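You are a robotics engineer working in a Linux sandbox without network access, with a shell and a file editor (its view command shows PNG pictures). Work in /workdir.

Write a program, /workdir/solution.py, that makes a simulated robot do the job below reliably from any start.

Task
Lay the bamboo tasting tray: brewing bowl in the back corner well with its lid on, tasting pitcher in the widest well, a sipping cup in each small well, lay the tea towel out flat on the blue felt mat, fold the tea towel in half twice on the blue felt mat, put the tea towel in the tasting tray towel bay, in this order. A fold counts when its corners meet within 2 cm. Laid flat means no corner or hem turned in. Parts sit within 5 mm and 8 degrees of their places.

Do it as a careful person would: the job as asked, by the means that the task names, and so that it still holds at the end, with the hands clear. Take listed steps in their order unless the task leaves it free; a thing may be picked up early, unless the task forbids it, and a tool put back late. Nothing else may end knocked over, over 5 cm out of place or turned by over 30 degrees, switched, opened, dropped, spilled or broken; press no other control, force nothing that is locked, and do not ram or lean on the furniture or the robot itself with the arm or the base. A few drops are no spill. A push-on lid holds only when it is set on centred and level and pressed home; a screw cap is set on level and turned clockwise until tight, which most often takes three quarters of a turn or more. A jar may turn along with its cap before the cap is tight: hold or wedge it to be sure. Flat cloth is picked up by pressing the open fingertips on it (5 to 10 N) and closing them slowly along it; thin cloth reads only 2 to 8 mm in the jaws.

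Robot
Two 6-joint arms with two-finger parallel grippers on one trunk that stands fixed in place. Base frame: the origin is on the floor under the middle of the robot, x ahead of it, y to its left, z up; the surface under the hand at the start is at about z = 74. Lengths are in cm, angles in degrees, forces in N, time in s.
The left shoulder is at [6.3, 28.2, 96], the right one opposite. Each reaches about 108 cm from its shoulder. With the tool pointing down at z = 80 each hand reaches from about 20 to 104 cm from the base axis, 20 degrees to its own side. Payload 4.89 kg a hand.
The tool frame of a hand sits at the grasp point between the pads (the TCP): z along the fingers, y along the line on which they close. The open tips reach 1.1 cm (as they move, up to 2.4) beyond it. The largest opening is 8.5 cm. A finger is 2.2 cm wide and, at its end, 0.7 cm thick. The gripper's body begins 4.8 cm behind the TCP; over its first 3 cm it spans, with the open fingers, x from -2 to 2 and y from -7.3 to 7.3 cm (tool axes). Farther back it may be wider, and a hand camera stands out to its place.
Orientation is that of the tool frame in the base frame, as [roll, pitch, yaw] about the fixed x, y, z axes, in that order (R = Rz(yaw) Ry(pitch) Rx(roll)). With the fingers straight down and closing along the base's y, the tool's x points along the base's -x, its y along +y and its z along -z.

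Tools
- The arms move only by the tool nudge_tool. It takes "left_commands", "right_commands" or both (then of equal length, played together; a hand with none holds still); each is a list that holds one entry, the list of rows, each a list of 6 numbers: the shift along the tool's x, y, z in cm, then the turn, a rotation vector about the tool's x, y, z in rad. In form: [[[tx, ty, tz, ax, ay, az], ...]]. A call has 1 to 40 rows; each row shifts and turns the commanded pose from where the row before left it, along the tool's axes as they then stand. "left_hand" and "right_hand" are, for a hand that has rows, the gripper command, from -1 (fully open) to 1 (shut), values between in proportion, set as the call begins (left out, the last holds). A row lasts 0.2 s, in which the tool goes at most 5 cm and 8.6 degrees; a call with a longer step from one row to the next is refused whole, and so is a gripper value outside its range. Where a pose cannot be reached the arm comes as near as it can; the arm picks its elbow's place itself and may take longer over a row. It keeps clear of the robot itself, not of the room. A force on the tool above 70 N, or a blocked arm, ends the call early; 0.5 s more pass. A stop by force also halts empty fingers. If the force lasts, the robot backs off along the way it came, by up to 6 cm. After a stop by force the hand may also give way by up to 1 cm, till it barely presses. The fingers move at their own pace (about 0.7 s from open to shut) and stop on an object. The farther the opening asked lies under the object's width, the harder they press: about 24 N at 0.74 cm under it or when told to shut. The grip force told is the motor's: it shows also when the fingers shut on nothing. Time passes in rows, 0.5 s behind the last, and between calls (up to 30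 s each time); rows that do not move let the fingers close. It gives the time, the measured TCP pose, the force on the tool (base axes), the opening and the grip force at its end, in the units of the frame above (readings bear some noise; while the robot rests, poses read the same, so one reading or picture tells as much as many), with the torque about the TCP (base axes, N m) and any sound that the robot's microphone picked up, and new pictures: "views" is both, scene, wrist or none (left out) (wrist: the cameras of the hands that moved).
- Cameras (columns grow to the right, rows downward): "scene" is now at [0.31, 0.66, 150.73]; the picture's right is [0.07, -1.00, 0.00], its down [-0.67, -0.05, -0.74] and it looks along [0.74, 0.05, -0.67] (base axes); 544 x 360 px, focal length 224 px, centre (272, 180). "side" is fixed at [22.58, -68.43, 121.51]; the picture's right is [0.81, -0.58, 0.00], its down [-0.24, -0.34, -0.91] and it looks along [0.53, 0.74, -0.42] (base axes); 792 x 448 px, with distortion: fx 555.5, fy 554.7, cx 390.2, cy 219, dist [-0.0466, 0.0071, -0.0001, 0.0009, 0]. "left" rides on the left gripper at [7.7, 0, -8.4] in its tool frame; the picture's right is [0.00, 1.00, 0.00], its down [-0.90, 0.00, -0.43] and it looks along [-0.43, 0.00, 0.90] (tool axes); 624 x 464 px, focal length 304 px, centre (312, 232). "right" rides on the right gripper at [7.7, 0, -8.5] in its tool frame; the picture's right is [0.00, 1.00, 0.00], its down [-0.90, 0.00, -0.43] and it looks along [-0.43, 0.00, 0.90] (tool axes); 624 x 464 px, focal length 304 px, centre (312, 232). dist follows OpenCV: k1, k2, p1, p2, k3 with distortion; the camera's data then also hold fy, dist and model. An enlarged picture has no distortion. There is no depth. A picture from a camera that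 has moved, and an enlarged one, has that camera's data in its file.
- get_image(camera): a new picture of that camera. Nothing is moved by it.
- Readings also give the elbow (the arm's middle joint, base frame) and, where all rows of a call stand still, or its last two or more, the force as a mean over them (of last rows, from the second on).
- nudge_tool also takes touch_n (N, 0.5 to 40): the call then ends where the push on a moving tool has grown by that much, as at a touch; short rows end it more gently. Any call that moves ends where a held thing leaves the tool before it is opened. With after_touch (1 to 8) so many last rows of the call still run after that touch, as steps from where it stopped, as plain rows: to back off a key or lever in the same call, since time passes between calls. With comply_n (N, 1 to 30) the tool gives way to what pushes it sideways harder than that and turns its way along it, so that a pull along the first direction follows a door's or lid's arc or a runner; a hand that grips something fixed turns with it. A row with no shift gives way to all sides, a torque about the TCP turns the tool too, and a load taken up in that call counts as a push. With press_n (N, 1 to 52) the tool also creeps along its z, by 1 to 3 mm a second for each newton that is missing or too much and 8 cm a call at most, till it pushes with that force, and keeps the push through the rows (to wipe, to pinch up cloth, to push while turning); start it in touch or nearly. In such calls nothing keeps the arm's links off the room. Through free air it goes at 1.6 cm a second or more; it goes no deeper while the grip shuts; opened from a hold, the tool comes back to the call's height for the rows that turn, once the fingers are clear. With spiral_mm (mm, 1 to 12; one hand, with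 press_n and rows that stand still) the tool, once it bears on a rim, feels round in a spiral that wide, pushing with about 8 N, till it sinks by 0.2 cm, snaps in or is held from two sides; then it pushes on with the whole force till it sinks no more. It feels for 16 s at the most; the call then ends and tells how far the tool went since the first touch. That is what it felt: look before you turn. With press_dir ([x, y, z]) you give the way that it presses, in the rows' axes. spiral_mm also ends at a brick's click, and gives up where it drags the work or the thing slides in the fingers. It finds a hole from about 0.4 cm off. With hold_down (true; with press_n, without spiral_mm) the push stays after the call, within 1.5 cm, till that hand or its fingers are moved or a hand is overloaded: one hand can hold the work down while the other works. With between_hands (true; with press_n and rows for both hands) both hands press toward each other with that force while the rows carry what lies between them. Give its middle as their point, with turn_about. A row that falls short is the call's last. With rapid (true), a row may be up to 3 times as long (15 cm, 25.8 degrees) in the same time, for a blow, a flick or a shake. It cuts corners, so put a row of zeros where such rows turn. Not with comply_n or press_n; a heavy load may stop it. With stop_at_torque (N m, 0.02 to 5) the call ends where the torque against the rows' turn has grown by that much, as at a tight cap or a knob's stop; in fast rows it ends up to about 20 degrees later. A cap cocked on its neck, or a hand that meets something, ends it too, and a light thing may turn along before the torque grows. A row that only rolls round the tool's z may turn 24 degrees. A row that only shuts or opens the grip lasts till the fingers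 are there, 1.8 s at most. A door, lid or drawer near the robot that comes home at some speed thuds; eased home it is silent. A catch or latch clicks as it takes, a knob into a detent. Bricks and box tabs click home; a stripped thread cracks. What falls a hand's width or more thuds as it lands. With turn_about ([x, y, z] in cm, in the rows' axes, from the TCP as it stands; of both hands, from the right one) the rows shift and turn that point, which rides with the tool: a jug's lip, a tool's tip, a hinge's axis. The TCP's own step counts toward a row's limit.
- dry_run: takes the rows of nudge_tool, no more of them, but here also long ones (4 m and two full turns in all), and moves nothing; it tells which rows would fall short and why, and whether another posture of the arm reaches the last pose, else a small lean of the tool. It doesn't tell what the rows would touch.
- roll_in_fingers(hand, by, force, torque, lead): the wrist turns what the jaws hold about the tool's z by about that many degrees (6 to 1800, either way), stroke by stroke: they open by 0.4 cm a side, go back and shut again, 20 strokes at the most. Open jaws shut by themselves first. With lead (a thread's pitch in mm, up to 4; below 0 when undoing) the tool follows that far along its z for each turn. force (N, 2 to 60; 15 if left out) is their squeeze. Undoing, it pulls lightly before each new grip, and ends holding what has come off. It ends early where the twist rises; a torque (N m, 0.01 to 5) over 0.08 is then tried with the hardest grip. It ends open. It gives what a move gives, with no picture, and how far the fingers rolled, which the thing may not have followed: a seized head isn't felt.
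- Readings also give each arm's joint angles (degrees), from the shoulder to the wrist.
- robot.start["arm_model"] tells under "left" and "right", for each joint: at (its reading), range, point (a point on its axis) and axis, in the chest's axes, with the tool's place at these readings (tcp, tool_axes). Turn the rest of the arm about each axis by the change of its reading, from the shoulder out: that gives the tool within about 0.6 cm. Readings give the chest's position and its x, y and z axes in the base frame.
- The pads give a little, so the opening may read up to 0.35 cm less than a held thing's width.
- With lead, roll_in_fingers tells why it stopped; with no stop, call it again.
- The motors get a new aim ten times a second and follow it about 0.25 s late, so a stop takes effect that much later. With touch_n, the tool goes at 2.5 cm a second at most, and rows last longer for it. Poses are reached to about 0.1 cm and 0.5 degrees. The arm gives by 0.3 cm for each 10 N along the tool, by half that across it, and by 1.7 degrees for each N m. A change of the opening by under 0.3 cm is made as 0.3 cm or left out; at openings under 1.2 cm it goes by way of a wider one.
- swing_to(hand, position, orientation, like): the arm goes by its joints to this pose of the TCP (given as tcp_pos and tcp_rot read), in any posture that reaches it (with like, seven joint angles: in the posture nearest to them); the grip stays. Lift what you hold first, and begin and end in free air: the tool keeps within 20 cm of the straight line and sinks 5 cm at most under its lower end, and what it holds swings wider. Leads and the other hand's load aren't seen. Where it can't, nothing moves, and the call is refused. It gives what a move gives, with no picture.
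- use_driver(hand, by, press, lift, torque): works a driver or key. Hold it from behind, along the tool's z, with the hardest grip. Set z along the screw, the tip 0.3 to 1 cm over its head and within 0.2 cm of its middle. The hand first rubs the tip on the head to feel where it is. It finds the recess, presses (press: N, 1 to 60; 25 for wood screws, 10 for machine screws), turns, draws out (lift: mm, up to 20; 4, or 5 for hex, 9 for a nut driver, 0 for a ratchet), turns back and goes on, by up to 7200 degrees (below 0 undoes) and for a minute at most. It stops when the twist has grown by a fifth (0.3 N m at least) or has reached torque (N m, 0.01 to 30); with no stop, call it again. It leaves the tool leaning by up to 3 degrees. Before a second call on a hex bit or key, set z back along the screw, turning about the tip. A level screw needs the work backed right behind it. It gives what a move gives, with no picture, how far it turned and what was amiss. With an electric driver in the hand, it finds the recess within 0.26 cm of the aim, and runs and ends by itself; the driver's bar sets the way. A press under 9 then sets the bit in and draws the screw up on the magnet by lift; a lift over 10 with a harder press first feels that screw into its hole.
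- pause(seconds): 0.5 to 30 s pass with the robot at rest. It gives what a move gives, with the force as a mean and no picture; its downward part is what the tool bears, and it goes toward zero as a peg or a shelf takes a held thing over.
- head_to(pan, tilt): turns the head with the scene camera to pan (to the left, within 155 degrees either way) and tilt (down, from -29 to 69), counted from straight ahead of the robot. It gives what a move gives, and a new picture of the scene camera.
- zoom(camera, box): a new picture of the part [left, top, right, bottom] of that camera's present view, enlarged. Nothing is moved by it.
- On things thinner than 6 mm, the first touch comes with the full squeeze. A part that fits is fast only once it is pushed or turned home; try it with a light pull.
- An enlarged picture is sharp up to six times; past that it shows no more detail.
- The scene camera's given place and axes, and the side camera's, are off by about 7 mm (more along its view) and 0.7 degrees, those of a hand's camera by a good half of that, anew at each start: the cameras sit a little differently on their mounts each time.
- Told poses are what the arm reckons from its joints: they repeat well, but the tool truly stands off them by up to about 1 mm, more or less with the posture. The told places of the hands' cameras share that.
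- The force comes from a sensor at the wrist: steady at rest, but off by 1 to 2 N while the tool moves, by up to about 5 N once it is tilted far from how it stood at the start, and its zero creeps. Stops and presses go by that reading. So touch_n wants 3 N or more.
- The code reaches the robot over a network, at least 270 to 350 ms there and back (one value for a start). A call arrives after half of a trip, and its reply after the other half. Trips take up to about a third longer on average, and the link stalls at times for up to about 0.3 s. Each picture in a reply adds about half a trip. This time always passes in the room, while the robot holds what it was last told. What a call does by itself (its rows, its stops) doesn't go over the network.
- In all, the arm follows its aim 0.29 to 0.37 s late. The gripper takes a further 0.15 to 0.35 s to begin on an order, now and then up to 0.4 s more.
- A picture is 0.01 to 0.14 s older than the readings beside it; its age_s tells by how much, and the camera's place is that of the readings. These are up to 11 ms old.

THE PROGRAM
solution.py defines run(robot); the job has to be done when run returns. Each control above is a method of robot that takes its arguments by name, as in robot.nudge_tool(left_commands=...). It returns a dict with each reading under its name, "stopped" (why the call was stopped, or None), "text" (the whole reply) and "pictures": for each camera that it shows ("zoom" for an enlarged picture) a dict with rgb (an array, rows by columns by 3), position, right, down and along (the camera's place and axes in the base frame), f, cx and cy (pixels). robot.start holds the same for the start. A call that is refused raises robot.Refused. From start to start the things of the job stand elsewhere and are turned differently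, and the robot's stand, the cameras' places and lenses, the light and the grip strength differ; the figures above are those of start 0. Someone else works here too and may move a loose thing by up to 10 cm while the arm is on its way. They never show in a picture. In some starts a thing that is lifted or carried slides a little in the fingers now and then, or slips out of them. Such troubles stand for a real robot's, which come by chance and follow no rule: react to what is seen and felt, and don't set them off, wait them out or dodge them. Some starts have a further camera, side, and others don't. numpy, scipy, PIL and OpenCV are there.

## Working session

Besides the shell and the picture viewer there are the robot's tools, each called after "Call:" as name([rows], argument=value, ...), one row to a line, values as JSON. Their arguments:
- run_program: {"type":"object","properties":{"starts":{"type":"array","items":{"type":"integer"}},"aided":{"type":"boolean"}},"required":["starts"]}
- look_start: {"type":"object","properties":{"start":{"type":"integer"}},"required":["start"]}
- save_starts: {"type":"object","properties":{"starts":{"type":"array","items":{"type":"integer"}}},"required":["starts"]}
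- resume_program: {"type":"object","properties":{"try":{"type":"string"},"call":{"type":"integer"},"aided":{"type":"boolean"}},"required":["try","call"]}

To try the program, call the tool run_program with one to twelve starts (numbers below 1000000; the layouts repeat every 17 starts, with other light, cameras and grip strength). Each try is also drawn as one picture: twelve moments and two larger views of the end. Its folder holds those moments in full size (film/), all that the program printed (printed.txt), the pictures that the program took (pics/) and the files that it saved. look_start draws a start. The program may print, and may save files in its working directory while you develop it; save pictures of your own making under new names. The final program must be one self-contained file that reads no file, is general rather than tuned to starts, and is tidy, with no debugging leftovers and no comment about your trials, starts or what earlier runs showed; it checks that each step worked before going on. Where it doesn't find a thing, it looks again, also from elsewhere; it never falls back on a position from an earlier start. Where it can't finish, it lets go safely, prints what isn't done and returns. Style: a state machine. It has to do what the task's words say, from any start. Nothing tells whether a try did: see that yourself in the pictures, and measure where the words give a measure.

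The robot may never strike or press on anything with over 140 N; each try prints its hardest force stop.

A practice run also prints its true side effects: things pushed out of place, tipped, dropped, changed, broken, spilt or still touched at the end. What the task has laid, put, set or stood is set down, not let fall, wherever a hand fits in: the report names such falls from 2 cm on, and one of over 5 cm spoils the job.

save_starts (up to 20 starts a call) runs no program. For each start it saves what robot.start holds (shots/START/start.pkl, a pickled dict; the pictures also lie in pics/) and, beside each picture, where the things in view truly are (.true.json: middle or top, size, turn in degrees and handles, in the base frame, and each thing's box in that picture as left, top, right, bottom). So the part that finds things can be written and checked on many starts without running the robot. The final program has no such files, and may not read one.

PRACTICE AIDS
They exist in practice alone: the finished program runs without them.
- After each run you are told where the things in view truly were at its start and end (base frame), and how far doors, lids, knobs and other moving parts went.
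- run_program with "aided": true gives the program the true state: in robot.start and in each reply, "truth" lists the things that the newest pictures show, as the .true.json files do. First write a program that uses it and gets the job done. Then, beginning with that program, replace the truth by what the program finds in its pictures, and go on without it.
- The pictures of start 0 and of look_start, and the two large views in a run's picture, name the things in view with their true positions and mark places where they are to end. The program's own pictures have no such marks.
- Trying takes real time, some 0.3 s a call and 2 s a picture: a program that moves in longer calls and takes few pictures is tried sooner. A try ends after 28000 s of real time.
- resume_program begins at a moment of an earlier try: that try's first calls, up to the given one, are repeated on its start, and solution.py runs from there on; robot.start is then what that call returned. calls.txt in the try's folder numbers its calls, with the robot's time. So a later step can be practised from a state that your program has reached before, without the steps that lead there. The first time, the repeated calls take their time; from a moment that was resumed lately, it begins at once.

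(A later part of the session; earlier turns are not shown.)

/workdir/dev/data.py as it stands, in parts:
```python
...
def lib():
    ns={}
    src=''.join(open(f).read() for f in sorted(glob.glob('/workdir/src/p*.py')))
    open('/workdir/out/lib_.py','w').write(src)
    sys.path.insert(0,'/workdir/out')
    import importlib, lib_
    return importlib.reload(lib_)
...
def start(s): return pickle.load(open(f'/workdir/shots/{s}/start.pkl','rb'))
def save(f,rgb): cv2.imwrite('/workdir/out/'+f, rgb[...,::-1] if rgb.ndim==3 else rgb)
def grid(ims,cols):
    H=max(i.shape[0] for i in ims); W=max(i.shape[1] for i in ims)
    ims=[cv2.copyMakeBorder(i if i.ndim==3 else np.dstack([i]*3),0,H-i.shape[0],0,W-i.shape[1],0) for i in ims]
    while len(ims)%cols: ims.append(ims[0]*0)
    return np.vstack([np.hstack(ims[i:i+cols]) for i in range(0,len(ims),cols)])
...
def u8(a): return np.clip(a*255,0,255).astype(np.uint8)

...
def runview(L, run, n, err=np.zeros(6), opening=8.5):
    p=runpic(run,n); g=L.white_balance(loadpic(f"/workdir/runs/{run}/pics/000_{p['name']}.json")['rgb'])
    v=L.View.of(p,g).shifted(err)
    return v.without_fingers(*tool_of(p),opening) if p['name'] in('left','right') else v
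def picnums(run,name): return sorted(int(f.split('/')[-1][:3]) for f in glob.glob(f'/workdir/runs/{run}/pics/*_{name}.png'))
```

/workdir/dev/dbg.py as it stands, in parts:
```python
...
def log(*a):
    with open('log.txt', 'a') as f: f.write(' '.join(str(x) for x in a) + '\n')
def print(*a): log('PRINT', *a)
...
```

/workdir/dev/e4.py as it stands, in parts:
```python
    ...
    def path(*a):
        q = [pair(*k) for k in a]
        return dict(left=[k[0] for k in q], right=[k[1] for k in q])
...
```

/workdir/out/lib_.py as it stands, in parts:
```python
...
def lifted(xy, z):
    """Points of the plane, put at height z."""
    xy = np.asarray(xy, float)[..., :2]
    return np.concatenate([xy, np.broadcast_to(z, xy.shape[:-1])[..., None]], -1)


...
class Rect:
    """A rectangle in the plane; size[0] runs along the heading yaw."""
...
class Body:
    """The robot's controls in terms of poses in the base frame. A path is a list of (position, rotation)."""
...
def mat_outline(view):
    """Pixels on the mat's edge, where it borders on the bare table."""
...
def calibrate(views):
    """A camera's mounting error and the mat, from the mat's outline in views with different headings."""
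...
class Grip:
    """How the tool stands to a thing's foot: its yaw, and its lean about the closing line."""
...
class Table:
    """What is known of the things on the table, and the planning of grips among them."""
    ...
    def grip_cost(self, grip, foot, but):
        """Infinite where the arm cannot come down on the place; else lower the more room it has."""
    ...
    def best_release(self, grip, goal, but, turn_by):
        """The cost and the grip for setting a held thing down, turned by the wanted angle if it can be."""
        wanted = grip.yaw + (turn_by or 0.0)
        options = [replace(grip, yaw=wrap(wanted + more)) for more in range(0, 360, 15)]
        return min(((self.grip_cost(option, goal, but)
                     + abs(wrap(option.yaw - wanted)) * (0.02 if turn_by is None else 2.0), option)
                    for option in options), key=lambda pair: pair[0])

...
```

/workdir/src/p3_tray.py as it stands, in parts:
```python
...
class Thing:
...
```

```bash
cd /workdir; for s in 40 41 42 43 44 45 46 47 48 49 50 51; do echo "== $s"; grep "PRINT\|HELD\|MOVED\|left the tool" runs/014_start$s/log.txt | cut -c1-170; done
```

```text
== 40
      MOVED folded green t-shirt [75.4, -56.4, 75.0] -91.0 0
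      MOVED brewing bowl [96.9, 44.5, 79.9] -23.0 1
      MOVED brewing bowl [77.9, 47.8, 80.1] -11.0 0
HELD brewing bowl -105 -25 turn None exp [77.93 47.77 77.74] inhand [-0.04  0.3   0.2 ] 0.31 tray [ 0.02 -0.1 ] 0.45
      MOVED brewing bowl [78.0, 47.8, 78.5] -11.0 0
      MOVED brewing bowl [78.0, 47.8, 77.7] -11.0 0
      MOVED brewing bowl lid [95.6, 35.3, 82.2] 4.0 0
      MOVED brewing bowl lid [77.9, 48.0, 82.2] 19.0 0
HELD lid -105 -20 turn None exp [77.94 47.94 80.96] inhand [-0.06 -0.01  0.  ] 0.43 tray [-0.01 -0.05] 0.54
      MOVED brewing bowl lid [77.9, 47.9, 81.6] 18.0 0
      MOVED brewing bowl lid [77.9, 47.9, 80.8] 18.0 0
      MOVED tasting pitcher [93.5, 26.7, 80.0] 4.0 1
      MOVED tasting pitcher [77.8, 41.1, 80.1] -1.0 1
HELD tasting pitcher -60 -5 turn -5.243929748535152 exp [77.89 41.09 77.78] inhand [-0.   0.  -0.2] 0.48 tray [ 0.05 -0.01] 0.41
      MOVED tasting pitcher [77.7, 41.2, 78.4] -1.0 0
      MOVED tasting pitcher [77.8, 41.2, 77.8] -1.0 0
      MOVED sipping cup [89.1, 18.5, 79.0] -22.0 1
      MOVED sipping cup [68.0, 47.8, 79.1] -37.0 0
HELD sipping cup -90 -25 turn None exp [68.02 47.89 77.71] inhand [-0.08 -0.07  0.  ] 0.51 tray [-0.08  0.  ] 0.35
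      MOVED sipping cup [67.8, 47.9, 77.5] -37.0 1
      MOVED sipping cup [67.9, 47.9, 76.7] -37.0 1
      MOVED sipping cup [103.5, 18.5, 79.0] -5.0 0
      MOVED sipping cup [67.8, 41.2, 79.1] 85.0 1
HELD sipping cup -30 25 turn None exp [67.77 41.12 77.75] inhand [ 0.48  0.72 -0.5 ] 0.36 tray [0.12 0.02] 0.42
      MOVED sipping cup [67.4, 40.6, 78.0] 85.0 1
      MOVED sipping cup [67.4, 40.6, 77.2] 85.0 1
      MOVED sipping cup [67.5, 40.9, 77.0] 89.0 15
PRINT Not done: lay the towel out flat; fold the towel twice; put the towel in the bay
== 41
      MOVED folded green t-shirt [75.4, -56.4, 75.0] -91.0 0
      MOVED brewing bowl [92.2, 44.1, 79.8] 4.0 1
      MOVED brewing bowl [78.6, 49.2, 80.0] -11.0 1
HELD brewing bowl -75 -25 turn None exp [78.64 49.   77.75] inhand [ 1.11  0.42 -0.7 ] 0.31 tray [0.03 0.48] 0.31
      MOVED brewing bowl [77.5, 48.8, 79.0] -12.0 1
      MOVED brewing bowl [77.6, 48.8, 78.2] -12.0 0
      MOVED brewing bowl [78.1, 48.9, 78.1] -13.0 13
      MOVED brewing bowl lid [94.1, 35.7, 82.2] -6.0 1
      MOVED brewing bowl lid [78.7, 49.2, 82.3] -6.0 0
HELD lid -90 -25 turn None exp [78.69 49.07 81.03] inhand [0.09 0.02 0.  ] 0.37 tray [ 0.04 -0.08] 0.47
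      MOVED brewing bowl [78.3, 49.0, 78.0] -14.0 11
      MOVED brewing bowl lid [78.7, 49.2, 81.6] -6.0 1
      MOVED brewing bowl lid [78.7, 49.1, 81.1] -8.0 11
      MOVED tasting pitcher [91.5, 27.5, 80.0] -6.0 1
      MOVED tasting pitcher [78.8, 42.4, 80.0] 1.0 1
HELD tasting pitcher -75 -10 turn 7.554922776222213 exp [78.85 42.35 77.66] inhand [ 0.1  -0.08 -0.3 ] 0.46 tray [0.05 0.  ] 0.48
      MOVED tasting pitcher [78.7, 42.3, 78.4] 1.0 1
      MOVED tasting pitcher [78.8, 42.3, 77.7] 1.0 1
      MOVED sipping cup [90.4, 15.4, 78.9] -2.0 0
      MOVED sipping cup [68.7, 48.9, 78.8] -2.0 1
HELD sipping cup -105 -25 turn None exp [68.62 48.73 77.55] inhand [ 0.16  0.1  -0.2 ] 0.49 tray [-0.04 -0.11] 0.35
      MOVED sipping cup [68.7, 48.9, 77.4] -2.0 1
      MOVED sipping cup [68.7, 48.9, 76.7] -2.0 1
      MOVED sipping cup [105.0, 16.1, 79.0] 21.0 0
      MOVED sipping cup [68.9, 42.1, 79.2] 108.0 0
HELD sipping cup -30 30 turn None exp [68.81 42.04 77.83] inhand [ 0.51  0.77 -0.3 ] 0.31 tray [-0.07  0.04] 0.43
      MOVED sipping cup [68.4, 41.3, 77.7] 108.0 0
      MOVED sipping cup [68.4, 41.2, 77.2] 108.0 0
      MOVED sipping cup [68.5, 41.6, 77.0] 109.0 16
PRINT Not done: lay the towel out flat; fold the towel twice; put the towel in the bay
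== 42
      MOVED folded green t-shirt [75.4, -56.4, 75.0] -91.0 0
      MOVED brewing bowl [99.8, 40.8, 76.4] -5.0 0
      MOVED brewing bowl [101.1, 38.7, 76.4] -5.0 0
      MOVED brewing bowl [101.0, 38.8, 81.2] -5.0 0
      MOVED brewing bowl [79.1, 45.6, 81.1] 58.0 1
HELD brewing bowl -150 -15 turn None exp [79.07 45.47 78.69] inhand [-0.09  0.17  0.1 ] 0.48 tray [0.02 0.13] 0.49
      MOVED brewing bowl [79.0, 45.6, 78.5] 58.0 1
      MOVED brewing bowl [79.0, 45.5, 77.7] 58.0 1
      MOVED brewing bowl lid [92.4, 35.7, 82.2] 27.0 0
      MOVED brewing bowl lid [78.8, 45.5, 82.3] 28.0 0
HELD lid -75 -15 turn None exp [78.81 45.52 80.97] inhand [-0.  0.  0.] 0.48 tray [0.   0.04] 0.63
      MOVED brewing bowl lid [78.9, 45.5, 81.6] 28.0 0
      MOVED brewing bowl lid [78.9, 45.5, 80.8] 28.0 0
      MOVED tasting pitcher [91.8, 27.1, 78.2] -3.0 1
      MOVED tasting pitcher [80.0, 37.1, 79.3] 5.0 52
HELD tasting pitcher -60 0 turn -0.30000000000001137 exp [79.05 38.69 77.72] inhand [-0.08 -0.93 -1.5 ] 0.47 tray [-0.07  0.08] 0.39
      MOVED tasting pitcher [79.9, 38.1, 79.1] 5.0 52
      MOVED tasting pitcher [79.9, 38.1, 78.5] 5.0 52
      MOVED tasting pitcher [79.9, 37.6, 78.4] 0.0 45
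PRINT inspect_tray: the tasting pitcher is not to be seen
PRINT inspect_tray: the tasting pitcher is not to be seen
PRINT inspect_tray: the tasting pitcher is not to be seen
PRINT inspect_tray: the tasting pitcher is not to be seen
PRINT inspect_tray: the tasting pitcher is not to be seen
PRINT inspect_tray: the tasting pitcher is not to be seen
PRINT Not done: lay the tea things in the tray; lay the towel out flat; fold the towel twice; put the towel in the bay
== 43
      MOVED folded green t-shirt [75.4, -56.4, 75.0] -91.0 0
      MOVED brewing bowl [97.5, 47.7, 80.1] -1.0 1
      MOVED brewing bowl [79.2, 47.5, 80.1] 15.0 0
HELD brewing bowl -105 -25 turn None exp [79.14 47.42 77.71] inhand [ 0.01  0.11 -0.2 ] 0.32 tray [0.04 0.  ] 0.41
      MOVED brewing bowl [79.1, 47.5, 78.5] 14.0 0
      MOVED brewing bowl [79.2, 47.5, 77.7] 14.0 0
      MOVED brewing bowl lid [91.2, 39.7, 82.2] 0.0 1
      MOVED brewing bowl lid [79.1, 47.6, 82.3] -15.0 1
HELD lid -60 -20 turn None exp [79.07 47.5  81.09] inhand [0.04 0.05 0.  ] 0.47 tray [ 0.03 -0.01] 0.62
      MOVED brewing bowl lid [79.1, 47.5, 81.5] -15.0 0
      MOVED brewing bowl lid [79.1, 47.5, 80.9] -15.0 0
      MOVED tasting pitcher [94.2, 27.3, 79.9] -4.0 1
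      MOVED tasting pitcher [79.4, 40.7, 80.0] -3.0 0
HELD tasting pitcher -75 -5 turn 1.4711464691162064 exp [79.43 40.75 77.74] inhand [ 0.1  -0.31 -0.7 ] 0.45 tray [-0.01  0.05] 0.46
      MOVED tasting pitcher [79.2, 41.0, 79.1] -2.0 0
      MOVED tasting pitcher [79.3, 40.9, 77.7] -2.0 0
      MOVED sipping cup [91.2, 14.4, 79.0] -11.0 0
      MOVED sipping cup [69.2, 47.1, 79.0] -11.0 0
HELD sipping cup -105 -20 turn None exp [69.13 47.   77.71] inhand [ 0.05  0.05 -0.3 ] 0.51 tray [-0.19  0.04] 0.35
      MOVED sipping cup [69.3, 47.2, 77.4] -11.0 0
      MOVED sipping cup [69.2, 47.2, 76.7] -11.0 0
      MOVED sipping cup [101.4, 19.6, 79.1] -2.0 0
      MOVED sipping cup [69.4, 40.5, 79.0] 43.0 0
HELD sipping cup -165 -20 turn None exp [69.28 40.29 77.57] inhand [ 0.06  0.13 -0.2 ] 0.48 tray [0.01 0.03] 0.38
      MOVED sipping cup [69.4, 40.7, 77.6] 43.0 0
      MOVED sipping cup [69.4, 40.6, 76.7] 43.0 0
PRINT Not done: lay the towel out flat; fold the towel twice; put the towel in the bay
== 44
      MOVED brewing bowl [94.3, 45.7, 80.1] 6.0 0
      MOVED brewing bowl [78.2, 45.3, 80.0] 5.0 0
HELD brewing bowl -90 -20 turn None exp [78.24 45.19 77.64] inhand [-0.05  0.2   0.2 ] 0.4 tray [0.04 0.  ] 0.47
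      MOVED brewing bowl [78.2, 45.2, 78.5] 5.0 0
      MOVED brewing bowl [78.2, 45.2, 77.7] 5.0 0
      MOVED brewing bowl lid [96.7, 35.4, 82.3] -16.0 0
      MOVED brewing bowl lid [78.0, 45.2, 82.3] 0.0 0
HELD lid -105 -15 turn None exp [78.04 45.22 81.04] inhand [-0.01  0.01  0.1 ] 0.43 tray [0.04 0.04] 0.55
      MOVED brewing bowl lid [78.1, 45.2, 81.6] 0.0 1
      MOVED brewing bowl lid [78.1, 45.3, 80.9] 0.0 1
      MOVED tasting pitcher [90.4, 24.5, 80.1] -9.0 0
      MOVED tasting pitcher [77.7, 38.6, 80.1] -6.0 1
HELD tasting pitcher -75 0 turn 3.794390563964839 exp [77.77 38.54 77.74] inhand [0.05 0.   0.  ] 0.41 tray [-0.01  0.02] 0.4
      MOVED tasting pitcher [77.7, 38.5, 78.5] -6.0 0
      MOVED tasting pitcher [77.7, 38.5, 77.7] -6.0 0
      MOVED sipping cup [89.7, 16.9, 79.0] -2.0 0
      MOVED sipping cup [68.2, 45.9, 79.0] -33.0 0
HELD sipping cup -90 -20 turn None exp [68.25 45.92 77.69] inhand [-0.06 -0.01 -0.2 ] 0.47 tray [ 0.46 -0.01] 0.34
      MOVED sipping cup [68.2, 45.9, 77.5] -33.0 0
      MOVED sipping cup [68.2, 45.9, 76.7] -33.0 0
      MOVED sipping cup [99.1, 15.8, 79.1] 12.0 0
      MOVED sipping cup [67.9, 39.4, 79.0] 87.0 0
HELD sipping cup -30 15 turn None exp [67.77 39.23 77.62] inhand [ 0.39  0.45 -0.4 ] 0.37 tray [-0.04  0.05] 0.46
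      MOVED sipping cup [67.5, 38.9, 77.9] 87.0 0
      MOVED sipping cup [67.5, 38.9, 77.0] 87.0 0
      MOVED sipping cup [67.6, 39.1, 76.8] 89.0 7
PRINT Not done: lay the towel out flat; fold the towel twice; put the towel in the bay
== 45
      MOVED folded green t-shirt [75.4, -56.4, 75.0] -91.0 0
      MOVED brewing bowl [98.3, 44.0, 80.1] 3.0 0
      MOVED brewing bowl [78.1, 50.4, 80.0] 17.0 0
HELD brewing bowl -105 -30 turn None exp [78.02 50.19 77.61] inhand [ 0.82  0.73 -0.6 ] 0.33 tray [-0.09  0.51] 0.33
      MOVED brewing bowl [77.3, 49.6, 79.1] 17.0 0
      MOVED brewing bowl [77.3, 49.5, 78.2] 17.0 0
      MOVED brewing bowl [77.8, 50.0, 78.1] 15.0 14
      MOVED brewing bowl lid [90.4, 35.4, 82.1] 1.0 1
      MOVED brewing bowl lid [78.1, 50.1, 82.3] -14.0 0
HELD lid -75 -25 turn None exp [78.14 50.04 81.04] inhand [-0.09 -0.04 -0.1 ] 0.37 tray [-0.04 -0.08] 0.48
      MOVED brewing bowl [77.9, 50.0, 78.0] 15.0 10
      MOVED brewing bowl lid [78.2, 50.0, 81.6] -14.0 0
      MOVED brewing bowl lid [78.3, 50.1, 81.1] -12.0 10
      MOVED tasting pitcher [94.0, 27.2, 80.0] -5.0 0
      MOVED tasting pitcher [78.2, 43.6, 80.0] 0.0 0
HELD tasting pitcher -90 -10 turn 5.169132709503174 exp [78.17 43.45 77.64] inhand [-0.1   0.08 -0.2 ] 0.44 tray [-0.01 -0.02] 0.51
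      MOVED tasting pitcher [78.2, 43.7, 78.5] 0.0 0
      MOVED tasting pitcher [78.2, 43.6, 77.7] 0.0 0
      MOVED sipping cup [89.9, 15.4, 78.9] -16.0 1
      MOVED sipping cup [68.0, 50.1, 78.9] -1.0 0
HELD sipping cup -105 -25 turn None exp [67.93 49.85 77.68] inhand [ 0.06 -0.43 -1.5 ] 0.49 tray [-0.07 -0.09] 0.35
      MOVED sipping cup [68.0, 50.6, 78.9] -1.0 1
      MOVED sipping cup [68.1, 50.6, 77.1] -1.0 1
      MOVED sipping cup [68.1, 50.4, 76.8] -1.0 8
      MOVED sipping cup [104.7, 1.4, 75.4] -13.0 0
PRINT take_thing: no way to take the sipping cup
PRINT take_thing: no way to take the sipping cup
PRINT take_thing: no way to take the sipping cup
PRINT take_thing: no way to take the sipping cup
PRINT Not done: lay the tea things in the tray; lay the towel out flat; fold the towel twice; put the towel in the bay
== 46
      MOVED folded green t-shirt [75.4, -56.4, 75.0] -91.0 0
      MOVED brewing bowl [97.7, 45.5, 80.0] 23.0 0
      MOVED brewing bowl [79.7, 43.8, 80.0] 38.0 1
HELD brewing bowl -105 -20 turn None exp [79.68 43.82 77.67] inhand [0.08 0.08 0.1 ] 0.34 tray [ 0.   -0.08] 0.46
      MOVED brewing bowl [79.7, 43.8, 78.5] 38.0 0
      MOVED brewing bowl [79.7, 43.8, 77.7] 38.0 0
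      MOVED brewing bowl lid [96.0, 34.7, 82.3] 0.0 1
      MOVED brewing bowl lid [79.8, 43.9, 82.2] 15.0 1
HELD lid -105 -10 turn None exp [79.73 44.03 80.91] inhand [ 0.12 -0.06 -0.1 ] 0.42 tray [-0.01 -0.01] 0.52
      MOVED brewing bowl lid [79.8, 43.8, 81.5] 15.0 1
      MOVED brewing bowl lid [79.8, 43.8, 80.9] 15.0 1
      MOVED tasting pitcher [90.8, 27.0, 80.0] 7.0 1
      MOVED tasting pitcher [79.3, 37.0, 80.0] -2.0 0
HELD tasting pitcher -60 0 turn -8.846303100585942 exp [79.32 37.14 77.69] inhand [ 0.24 -0.36 -0.7 ] 0.48 tray [0.   0.04] 0.34
      MOVED tasting pitcher [79.2, 37.5, 79.1] -2.0 0
      MOVED tasting pitcher [79.2, 37.4, 77.9] -2.0 0
      MOVED tasting pitcher [79.2, 37.3, 77.8] -1.0 3
      MOVED sipping cup [90.7, 15.9, 79.1] 9.0 1
      MOVED sipping cup [69.7, 44.4, 79.3] 9.0 0
HELD sipping cup -90 -15 turn None exp [69.7  44.44 77.9 ] inhand [ 0.18 -0.06 -0.2 ] 0.5 tray [ 0.   -0.04] 0.36
      MOVED sipping cup [69.8, 44.2, 77.5] 9.0 0
      MOVED sipping cup [69.8, 44.2, 76.7] 9.0 0
      MOVED sipping cup [101.3, 6.1, 79.0] 35.0 1
      MOVED sipping cup [69.6, 37.7, 79.1] 109.0 1
HELD sipping cup -30 30 turn None exp [69.48 37.73 77.74] inhand [ 0.83  0.74 -0.6 ] 0.28 tray [-0.12 -0.09] 0.36
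      MOVED sipping cup [69.4, 37.7, 77.5] 109.0 1
      MOVED sipping cup [69.4, 37.7, 76.7] 109.0 1
PRINT Not done: lay the towel out flat; fold the towel twice; put the towel in the bay
== 47
      MOVED folded green t-shirt [75.4, -56.4, 75.0] -91.0 0
      MOVED brewing bowl [92.6, 45.9, 80.0] 20.0 1
      MOVED brewing bowl [77.7, 46.2, 80.0] 20.0 0
HELD brewing bowl -75 -20 turn None exp [77.75 46.03 77.65] inhand [-0.03  0.13  0.1 ] 0.4 tray [-0.03  0.01] 0.47
      MOVED brewing bowl [77.7, 46.3, 78.5] 20.0 0
      MOVED brewing bowl [77.8, 46.4, 77.7] 20.0 0
      MOVED brewing bowl lid [94.7, 36.0, 82.2] -13.0 1
      MOVED brewing bowl lid [77.8, 46.3, 82.2] -13.0 0
HELD lid -90 -15 turn None exp [77.74 46.21 80.89] inhand [0.08 0.01 0.  ] 0.39 tray [0.01 0.01] 0.45
      MOVED brewing bowl lid [77.8, 46.4, 81.6] -13.0 0
      MOVED brewing bowl lid [77.8, 46.4, 80.8] -13.0 0
      MOVED tasting pitcher [90.8, 25.5, 80.0] 8.0 1
      MOVED tasting pitcher [78.2, 39.5, 80.0] 5.0 0
HELD tasting pitcher -60 -5 turn -3.4260830879211426 exp [78.24 39.41 77.64] inhand [ 0.05 -0.04 -0.2 ] 0.46 tray [0.03 0.02] 0.45
      MOVED tasting pitcher [78.2, 39.5, 78.5] 5.0 0
      MOVED tasting pitcher [78.2, 39.5, 77.7] 5.0 0
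      MOVED sipping cup [91.0, 14.0, 79.1] 32.0 0
      MOVED sipping cup [67.8, 45.6, 79.0] 32.0 0
HELD sipping cup -105 -15 turn None exp [67.8  45.48 77.55] inhand [ 0.09  0.   -0.2 ] 0.45 tray [0.03 0.05] 0.3
      MOVED sipping cup [67.9, 45.4, 77.5] 32.0 0
      MOVED sipping cup [67.9, 45.4, 76.7] 31.0 0
      MOVED sipping cup [99.7, 19.5, 79.1] -18.0 0
      MOVED sipping cup [68.4, 38.6, 78.8] 27.0 1
HELD sipping cup -165 -15 turn None exp [68.42 38.71 77.44] inhand [ 0.01 -0.18 -0.2 ] 0.46 tray [0.05 0.06] 0.36
      MOVED sipping cup [68.3, 38.6, 77.5] 27.0 0
      MOVED sipping cup [68.3, 38.6, 76.7] 27.0 1
PRINT Not done: lay the towel out flat; fold the towel twice; put the towel in the bay
== 48
      MOVED folded green t-shirt [75.4, -56.4, 75.0] -91.0 0
  [38 t=72.7 96s n=4 ] l [93.39, 48.76, 82.54] F[-1.8, 0.7, -1.7] w=5.12 g=0.1 stopped in row 4 (left hand): the held thing left the tool; the commanded pose is now the 
      MOVED brewing bowl [93.3, 48.8, 76.6] 29.0 3
PRINT seat_thing: stopped in row 4 (left hand): the held thing left the tool; the commanded pose is now the measured one
      MOVED brewing bowl [93.3, 48.7, 80.0] 29.0 0
      MOVED brewing bowl [77.8, 49.9, 80.2] 29.0 0
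HELD brewing bowl -75 -30 turn None exp [77.91 49.69 77.84] inhand [ 0.83  0.82 -0.5 ] 0.33 tray [-0.05 -0.05] 0.43
      MOVED brewing bowl [76.9, 49.1, 79.0] 29.0 0
      MOVED brewing bowl [76.9, 49.1, 78.2] 29.0 0
      MOVED brewing bowl [77.4, 49.5, 78.1] 27.0 14
      MOVED brewing bowl lid [96.2, 37.6, 82.2] 14.0 1
      MOVED brewing bowl lid [78.0, 49.6, 82.2] 29.0 1
HELD lid -105 -25 turn None exp [77.98 49.51 80.93] inhand [ 0.01 -0.   -0.1 ] 0.43 tray [-0.05 -0.09] 0.52
      MOVED brewing bowl [77.7, 49.7, 78.0] 26.0 9
      MOVED brewing bowl lid [78.0, 49.6, 81.5] 30.0 0
      MOVED brewing bowl lid [78.0, 49.8, 81.1] 31.0 9
      MOVED tasting pitcher [94.3, 27.0, 80.0] 1.0 1
      MOVED tasting pitcher [77.6, 43.2, 80.1] -4.0 0
HELD tasting pitcher -90 -10 turn -4.145948181152335 exp [77.63 43.13 77.69] inhand [-0.03 -0.11 -0.3 ] 0.5 tray [ 0.03 -0.06] 0.46
      MOVED tasting pitcher [77.6, 43.2, 78.5] -3.0 0
      MOVED tasting pitcher [77.6, 43.1, 77.7] -3.0 0
      MOVED sipping cup [88.9, 19.9, 79.1] -2.0 1
      MOVED sipping cup [67.9, 50.1, 79.0] -17.0 1
HELD sipping cup -90 -30 turn None exp [67.91 50.09 77.6 ] inhand [-0.02  0.    0.  ] 0.54 tray [ 0.42 -0.12] 0.3
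      MOVED sipping cup [67.9, 50.1, 77.5] -17.0 1
      MOVED sipping cup [67.9, 50.1, 76.7] -17.0 1
      MOVED sipping cup [101.8, 10.5, 79.0] 26.0 1
      MOVED sipping cup [67.7, 43.6, 78.9] 101.0 1
HELD sipping cup -30 25 turn None exp [67.72 43.56 77.57] inhand [-0.54 -0.55  0.3 ] 0.4 tray [-0.03 -0.03] 0.36
      MOVED sipping cup [68.2, 44.0, 77.2] 101.0 1
      MOVED sipping cup [68.0, 43.9, 76.9] 99.0 12
PRINT Not done: lay the towel out flat; fold the towel twice; put the towel in the bay
== 49
      MOVED folded green t-shirt [75.4, -56.4, 75.0] -91.0 0
      MOVED brewing bowl [91.9, 49.5, 79.9] 23.0 1
      MOVED brewing bowl [79.7, 45.3, 80.0] 23.0 0
HELD brewing bowl -75 -30 turn None exp [79.72 45.26 77.69] inhand [ 0.8   0.74 -0.8 ] 0.35 tray [ 0.04 -0.08] 0.4
      MOVED brewing bowl [79.0, 44.5, 79.3] 23.0 0
      MOVED brewing bowl [79.0, 44.5, 78.2] 23.0 0
      MOVED brewing bowl [79.5, 44.8, 78.1] 22.0 13
      MOVED brewing bowl lid [91.9, 38.4, 82.3] 27.0 0
      MOVED brewing bowl lid [80.0, 45.2, 82.2] 12.0 0
HELD lid -60 -15 turn None exp [80.   45.38 80.93] inhand [-0.   -0.07  0.  ] 0.44 tray [0.04 0.  ] 0.62
      MOVED brewing bowl [79.7, 44.9, 78.0] 22.0 11
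      MOVED brewing bowl lid [79.9, 45.2, 81.6] 12.0 0
      MOVED brewing bowl lid [80.4, 45.3, 81.0] 10.0 11
PRINT inspect_tray: the brewing bowl is not to be seen
PRINT inspect_tray: the brewing bowl is not to be seen
PRINT inspect_tray: the brewing bowl is not to be seen
PRINT inspect_tray: the brewing bowl is not to be seen
PRINT inspect_tray: the brewing bowl is not to be seen
PRINT inspect_tray: the brewing bowl is not to be seen
PRINT inspect_tray: the brewing bowl is not to be seen
PRINT inspect_tray: the brewing bowl is not to be seen
PRINT Not done: lay the tea things in the tray; lay the towel out flat; fold the towel twice; put the towel in the bay
== 50
PRINT calibrate_cameras: the mat's outline is not clear
      MOVED brewing bowl [88.0, 41.4, 76.4] 2.0 0
      MOVED brewing bowl [87.9, 41.4, 80.0] 2.0 0
      MOVED brewing bowl [77.4, 43.5, 80.0] 2.0 1
HELD brewing bowl -60 -15 turn None exp [77.47 43.44 77.72] inhand [-0.14 -0.03  0.1 ] 0.41 tray [0.01 0.05] 0.54
      MOVED brewing bowl [77.5, 43.5, 78.4] 2.0 0
      MOVED brewing bowl [77.5, 43.5, 77.7] 2.0 0
      MOVED brewing bowl lid [95.4, 35.9, 82.2] 27.0 1
      MOVED brewing bowl lid [77.4, 43.6, 82.1] 27.0 0
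HELD lid -90 -10 turn None exp [77.39 43.4  80.92] inhand [-0.01  0.02 -0.1 ] 0.45 tray [0.02 0.02] 0.57
      MOVED brewing bowl lid [77.4, 43.4, 81.5] 27.0 0
      MOVED brewing bowl lid [77.4, 43.4, 80.9] 27.0 0
      MOVED tasting pitcher [90.1, 26.1, 80.0] -26.0 1
      MOVED tasting pitcher [77.2, 36.9, 80.0] 9.0 0
HELD tasting pitcher -90 0 turn 24.319999999999993 exp [77.22 36.65 77.7 ] inhand [ 0.05 -0.18 -0.6 ] 0.45 tray [0.03 0.09] 0.36
      MOVED tasting pitcher [77.1, 37.1, 79.0] 9.0 0
      MOVED tasting pitcher [77.2, 37.1, 77.8] 9.0 0
      MOVED sipping cup [90.0, 14.0, 78.9] -11.0 0
      MOVED sipping cup [67.7, 44.0, 79.2] -27.0 1
HELD sipping cup -105 -15 turn None exp [67.61 43.76 77.88] inhand [-0.    0.07 -0.3 ] 0.45 tray [-0.07 -0.01] 0.38
      MOVED sipping cup [67.5, 43.9, 77.4] -27.0 0
      MOVED sipping cup [67.5, 43.9, 76.7] -27.0 0
      MOVED sipping cup [102.8, 13.1, 79.0] 28.0 1
      MOVED sipping cup [67.4, 37.1, 79.1] 88.0 1
HELD sipping cup -15 25 turn None exp [67.3  37.01 77.81] inhand [-0.44 -0.5   0.3 ] 0.34 tray [-0.01  0.06] 0.4
      MOVED sipping cup [67.8, 37.6, 77.1] 88.0 1
      MOVED sipping cup [67.6, 37.3, 76.8] 90.0 6
PRINT Not done: lay the towel out flat; fold the towel twice; put the towel in the bay
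== 51
      MOVED brewing bowl [96.6, 42.8, 76.4] -9.0 0
      MOVED brewing bowl [96.6, 42.8, 80.0] -9.0 1
      MOVED brewing bowl [78.9, 43.8, 80.0] 6.0 0
HELD brewing bowl -105 -15 turn None exp [78.87 43.74 77.7 ] inhand [0.   0.08 0.  ] 0.42 tray [0.05 0.09] 0.43
      MOVED brewing bowl [78.8, 43.6, 78.5] 6.0 0
      MOVED brewing bowl [78.8, 43.7, 77.7] 6.0 0
      MOVED brewing bowl lid [96.8, 34.2, 82.2] 4.0 0
      MOVED brewing bowl lid [78.8, 43.7, 82.2] 18.0 1
HELD lid -105 -10 turn None exp [78.75 43.64 80.97] inhand [ 0.04 -0.06 -0.1 ] 0.44 tray [0.05 0.02] 0.56
      MOVED brewing bowl lid [78.7, 43.6, 81.5] 18.0 1
      MOVED brewing bowl lid [78.7, 43.6, 80.9] 18.0 1
      MOVED tasting pitcher [90.9, 25.1, 80.1] -3.0 1
      MOVED tasting pitcher [78.7, 36.8, 79.9] 0.0 1
HELD tasting pitcher -60 0 turn 3.0122604370117188 exp [78.61 36.87 77.59] inhand [ 0.24 -0.29 -0.6 ] 0.45 tray [0.11 0.15] 0.36
      MOVED tasting pitcher [78.4, 37.2, 79.1] 0.0 0
      MOVED tasting pitcher [78.5, 37.2, 77.9] 0.0 0
      MOVED tasting pitcher [78.6, 37.2, 77.8] 5.0 4
      MOVED sipping cup [91.4, 16.2, 78.9] 2.0 1
      MOVED sipping cup [68.7, 43.7, 78.8] 62.0 1
HELD sipping cup -105 -15 turn None exp [68.67 43.69 77.58] inhand [ 0.01 -0.01 -0.1 ] 0.48 tray [0.08 0.03] 0.3
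      MOVED sipping cup [68.8, 43.8, 77.4] 62.0 1
      MOVED sipping cup [68.8, 43.8, 76.7] 62.0 1
      MOVED sipping cup [104.1, 18.1, 79.1] -12.0 1
      MOVED sipping cup [68.9, 37.4, 79.0] 63.0 1
HELD sipping cup -15 25 turn None exp [68.75 37.18 77.69] inhand [-0.01 -0.27  0.1 ] 0.34 tray [ 0.04 -0.07] 0.41
      MOVED sipping cup [68.8, 37.3, 77.5] 63.0 1
      MOVED sipping cup [68.9, 37.3, 76.7] 63.0 1
PRINT Not done: lay the towel out flat; fold the towel twice; put the towel in the bay
```

```bash
cd /workdir; cat > /tmp/t2.py <<'EOF'
import re,glob,numpy as np
for f in sorted(glob.glob('runs/014_start*/log.txt')):
    ls=open(f).read().split('\n'); out=[]
    pos=None
    for i,l in enumerate(ls):
        m=re.search(r'\] l \[([^\]]*)\]',l)
        if m: pos=np.array(eval('['+m.group(1)+']'))
        if l.startswith('HELD'):
            e=np.array([float(x) for x in re.search(r'exp \[([^\]]*)\]',l).group(1).split()]); p0=pos
            j=next(k for k in range(i,len(ls)) if 'touch_n' in ls[k])
            p=np.array(eval('['+re.search(r'\] l \[([^\]]*)\]',ls[j]).group(1)+']'))
            tr=[x for x in ls[i:j+3] if 'MOVED' in x and l.split()[1] in x.replace('bowl lid','lid')]
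            out.append(f"{l.split()[1][:4]} {e[2]+p[2]-p0[2]:.2f} ({tr[-1].split(',')[2].split(']')[0] if tr else ''})")
    print(f[-14:-8],*out,sep=' | ')
EOF
python3 /tmp/t2.py; grep -n -B8 -A8 "HELD tasting" runs/014_start42/log.txt | cut -c1-200;  grep -n -B6 -A8 "left the tool" runs/014_start48/log.txt | cut -c1-200 | head -30
```

```text
tart40 | brew 75.42 ( 77.7) | lid 79.58 ( 80.8) | tast 75.49 ( 77.8) | sipp 75.32 ( 76.7) | sipp 75.81 ( 77.2)
tart41 | brew 76.01 ( 78.2) | lid 80.23 ( 81.1) | tast 75.38 ( 77.7) | sipp 75.46 ( 76.7) | sipp 75.84 ( 77.2)
tart42 | brew 75.35 ( 77.7) | lid 79.55 ( 80.8) | tast 76.90 ( 78.5)
tart43 | brew 75.37 ( 77.7) | lid 79.60 ( 80.9) | tast 75.46 ( 77.7) | sipp 75.38 ( 76.7) | sipp 75.26 ( 76.7)
tart44 | brew 75.38 ( 77.7) | lid 79.55 ( 80.9) | tast 75.33 ( 77.7) | sipp 75.38 ( 76.7) | sipp 75.67 ( 77.0)
tart45 | brew 75.85 ( 78.2) | lid 80.36 ( 81.1) | tast 75.36 ( 77.7) | sipp 75.86 ( 77.1)
tart46 | brew 75.33 ( 77.7) | lid 79.62 ( 80.9) | tast 75.61 ( 77.9) | sipp 75.32 ( 76.7) | sipp 75.35 ( 76.7)
tart47 | brew 75.35 ( 77.7) | lid 79.58 ( 80.8) | tast 75.36 ( 77.7) | sipp 75.27 ( 76.7) | sipp 75.32 ( 76.7)
tart48 | brew 75.84 ( 78.2) | lid 80.21 ( 81.1) | tast 75.33 ( 77.7) | sipp 75.28 ( 76.7) | sipp 75.82 ( 76.9)
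tart49 | brew 75.92 ( 78.2) | lid 80.30 ( 81.0)
tart50 | brew 75.37 ( 77.7) | lid 79.65 ( 80.9) | tast 75.46 ( 77.8) | sipp 75.40 ( 76.7) | sipp 75.74 ( 76.8)
tart51 | brew 75.40 ( 77.7) | lid 79.64 ( 80.9) | tast 75.59 ( 77.9) | sipp 75.47 ( 76.7) | sipp 75.36 ( 76.7)
111-  [93 pic left]
112-  [94 t=186.0 294s n=13 {'touch_n': 5}] l [91.77, 27.12, 78.6] F[0.0, -0.5, 0.4] w=6.85 g=0.0 
113-  [95 t=187.8 297s n=1 ] l [91.78, 27.12, 78.63] F[0.5, -0.5, 0.7] w=4.96 g=21.1 
114-  [96 t=189.6 300s n=4 ] l [91.73, 27.11, 82.3] F[-0.2, -0.7, -0.5] w=5.0 g=21.3 
115-      MOVED tasting pitcher [91.8, 27.1, 78.2] -3.0 1
116-  [97 t=192.7 305s n=10 ] l [79.05, 38.69, 82.38] F[0.8, -1.3, -0.6] w=4.96 g=21.8 
117-      MOVED tasting pitcher [80.0, 37.1, 79.3] 5.0 52
118-  [98 pic left]
119:HELD tasting pitcher -60 0 turn -0.30000000000001137 exp [79.05 38.69 77.72] inhand [-0.08 -0.93 -1.5 ] 0.47 tray [-0.07  0.08] 0.39
120-  [99 t=195.7 314s n=2 ] l [78.98, 39.66, 82.22] F[-0.3, -1.0, -0.4] w=4.96 g=22.1 
121-      MOVED tasting pitcher [79.9, 38.1, 79.1] 5.0 52
122-  [100 t=198.6 319s n=25 {'touch_n': 3.5}] l [78.99, 39.67, 81.56] F[0.3, -0.7, 0.7] w=4.96 g=21.9 stopped in row 10 (left hand): the force on the tool changed by as much as was asked; the 
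123-      MOVED tasting pitcher [79.9, 38.1, 78.5] 5.0 52
124-  [101 t=200.4 322s n=1 ] l [78.99, 39.67, 81.56] F[0.1, -0.7, 0.2] w=6.77 g=0.0 
125-      MOVED tasting pitcher [79.9, 37.6, 78.4] 0.0 45
126-  [102 t=202.4 325s n=5 ] l [79.01, 39.67, 89.51] F[-0.1, -0.7, -0.4] w=6.77 g=0.2 
127-  [103 t=203.9 326s n=1 ] l [79.01, 39.66, 89.51] F[0.0, -0.4, -0.5] w=8.51 g=0.0 
35-  [32 t=62.8 83s n=7 ] l [93.47, 48.77, 88.9] F[-1.9, 0.9, -1.0] w=8.52 g=0.1 
36-  [33 pic left]
37-  [34 t=65.2 87s n=4 ] l [93.5, 48.76, 82.31] F[-1.8, 1.6, -1.0] w=8.23 g=0.0 
38-  [35 pic left]
39-  [36 t=69.1 91s n=12 {'touch_n': 5}] l [93.38, 48.76, 78.92] F[-1.5, 1.5, -1.1] w=8.23 g=0.1 
40-  [37 t=70.9 93s n=1 ] l [93.4, 48.75, 78.96] F[-1.4, 1.5, -0.3] w=6.31 g=30.6 
41:  [38 t=72.7 96s n=4 ] l [93.39, 48.76, 82.54] F[-1.8, 0.7, -1.7] w=5.12 g=0.1 stopped in row 4 (left hand): the held thing left the tool; the commanded pose is now the 
42-      MOVED brewing bowl [93.3, 48.8, 76.6] 29.0 3
43:PRINT seat_thing: stopped in row 4 (left hand): the held thing left the tool; the commanded pose is now the measured one
44-  [39 t=74.1 98s n=2 ] l [93.36, 48.76, 88.99] F[-2.5, 0.2, -1.6] w=5.12 g=0.1 
45-  [40 t=75.9 99s n=1 ] l [93.33, 48.73, 89.03] F[-2.2, 0.6, -0.9] w=8.52 g=0.1 
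46-  [41 t=78.1 102s n=6 ] l [89.99, 35.47, 96.96] F[-2.4, -0.1, -0.7] w=8.52 g=0.1 
47-  [42 pic left]
48-  [43 t=80.6 105s n=5 ] l [75.91, 35.46, 97.01] F[-1.5, -0.1, -0.7] w=8.52 g=0.0 
49-  [44 pic left]
50-  [45 t=83.3 108s n=6 ] l [85.92, 18.34, 96.94] F[-1.5, 0.9, -0.4] w=8.52 g=0.0 
51-  [46 pic left]
```

```bash
cd /workdir; cat > /tmp/t1.py <<'EOF'
import sys; sys.path.insert(0,'/workdir/dev')
from data import *
L=lib(); run='014_start50'
print(picnums(run,'left')[:12],picnums(run,'right'))
ns=picnums(run,'right')
vs=[runview(L,run,n) for n in ns[1:6]]
ims=[]
for v in vs:
    im=u8(v.rgb).copy(); o=L.mat_outline(v); print(len(o))
    for x,y in o: im[int(y),int(x)]=(255,255,0)
    ims.append(im)
print(L.calibrate(vs))
ns=picnums(run,'left')
vs=[runview(L,run,n) for n in ns[1:6]]
for v in vs:
    im=u8(v.rgb).copy(); o=L.mat_outline(v); print(len(o))
    for x,y in o: im[int(y),int(x)]=(255,255,0)
    ims.append(im)
print(L.calibrate(vs))
save('m.png',cv2.resize(grid(ims,5),None,fx=.6,fy=.6,interpolation=cv2.INTER_AREA))
EOF
python3 /tmp/t1.py
```

```text
[0, 18, 21, 23, 26, 28, 47, 49, 52, 55, 57, 60] [0, 4, 7, 9, 12, 14, 33, 35, 38, 40, 43]
774
758
592
1020
794
(array([-0.32879535, -0.16298256, -0.12816131, -0.00916208, -0.00267942,
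        0.00444322]), Rect(centre=array([81.02047262, -5.53696003]), yaw=np.float64(-0.1856726664749397), size=array([36.04894623, 35.07522239])))
806
879
869
1172
1014
None
```

View /workdir/out/m.png

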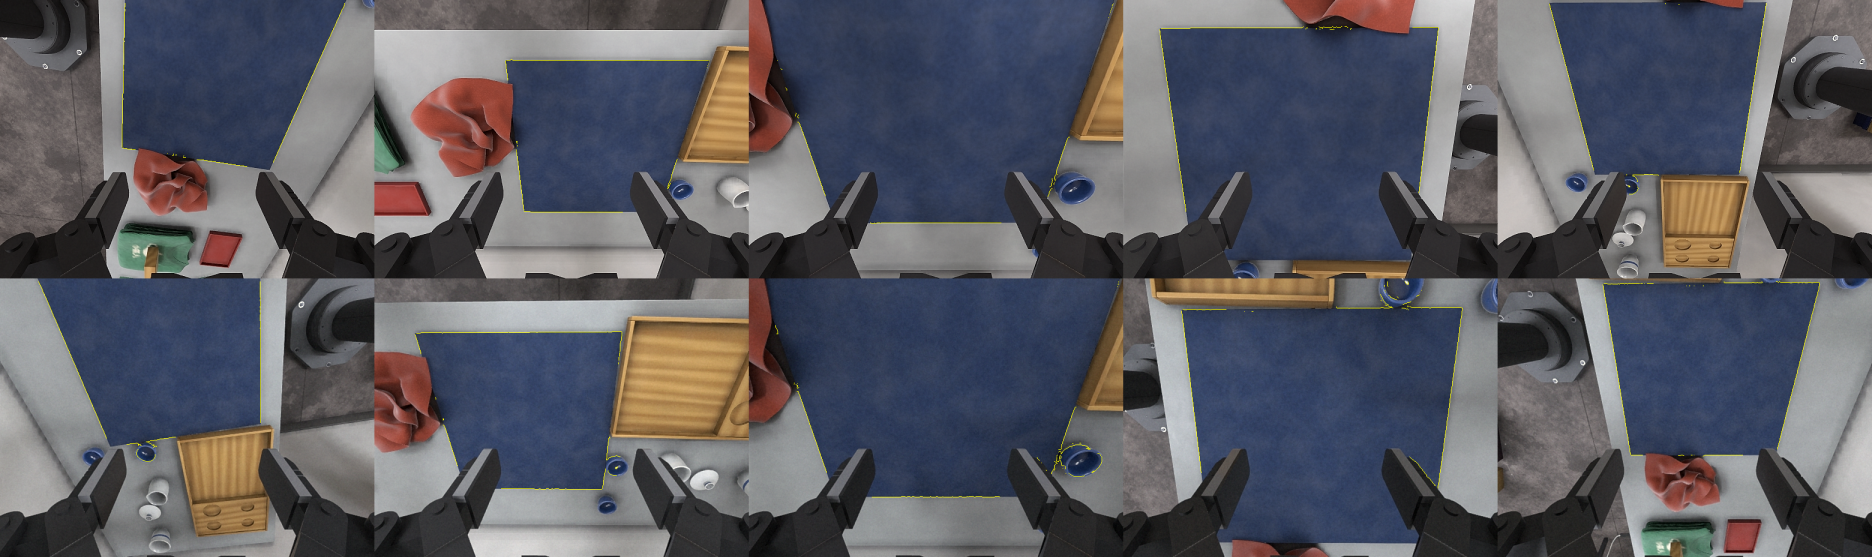

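```bash
cd /workdir; cat > /tmp/t3.py <<'EOF'
import sys,time; sys.path.insert(0,'/workdir/dev')
from data import *
L=lib()
class R: start=start(0)
b=L.Body(R); b.walls=np.array([115.2,59.7]); 
b.state=dict(b.state); b.state['right_tcp_pos']=[64,-39.5,102]
mat=L.Rect(np.array([81,-5.5]),0.,np.array([36.,35.]))
T=L.Table(b,mat); T.tray=L.Rect(np.array([73.4,36.6]),1.,L.TRAY_SIZE)
at=lambda k,w,z=L.WELL_Z: L.Thing(k,L.lifted(T.tray.at(*w),z))
seated=[at(L.BOWL,(5,13.5)),at(L.LID,(5,13.5),79.5),at(L.PITCHER,(5,6.8)),at(L.CUP,(-5,13.5))]
goal=L.lifted(T.tray.at(-5,6.8),L.WELL_Z)
for xy in [(104.7,1.4),(108,5),(110,12),(110,0),(108,-3),(110,25)]:
    cup=L.Thing(L.CUP,L.lifted(xy,74.)); T.things=seated+[cup]
    for lean in range(25,75,5):
        c=sorted((round(T.grip_cost(L.Grip(L.CUP,y,s*lean),cup.foot,[cup]),1),y,s*lean) for y in range(-180,180,15) for s in(1,-1))[0]
        if c[0]<np.inf:
            r=T.best_release(L.Grip(L.CUP,c[1],c[2]),goal,[cup],None); r2=T.best_release(L.Grip(L.CUP,c[1],c[2]),np.array([85,2.,74.4]),[cup],None)
            print(xy,c,round(r[0],1),r[1].yaw,round(r2[0],1),r2[1].yaw)
EOF
python3 /tmp/t3.py
```

```text
(110, 25) (0.9, -15, 45) 18.9 60.0 0.9 -45.0
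(110, 25) (0.6, -30, 50) 19.4 60.0 0.6 -30.0
(110, 25) (4.2, 150, -55) 18.0 -90.0 3.0 -180.0
```

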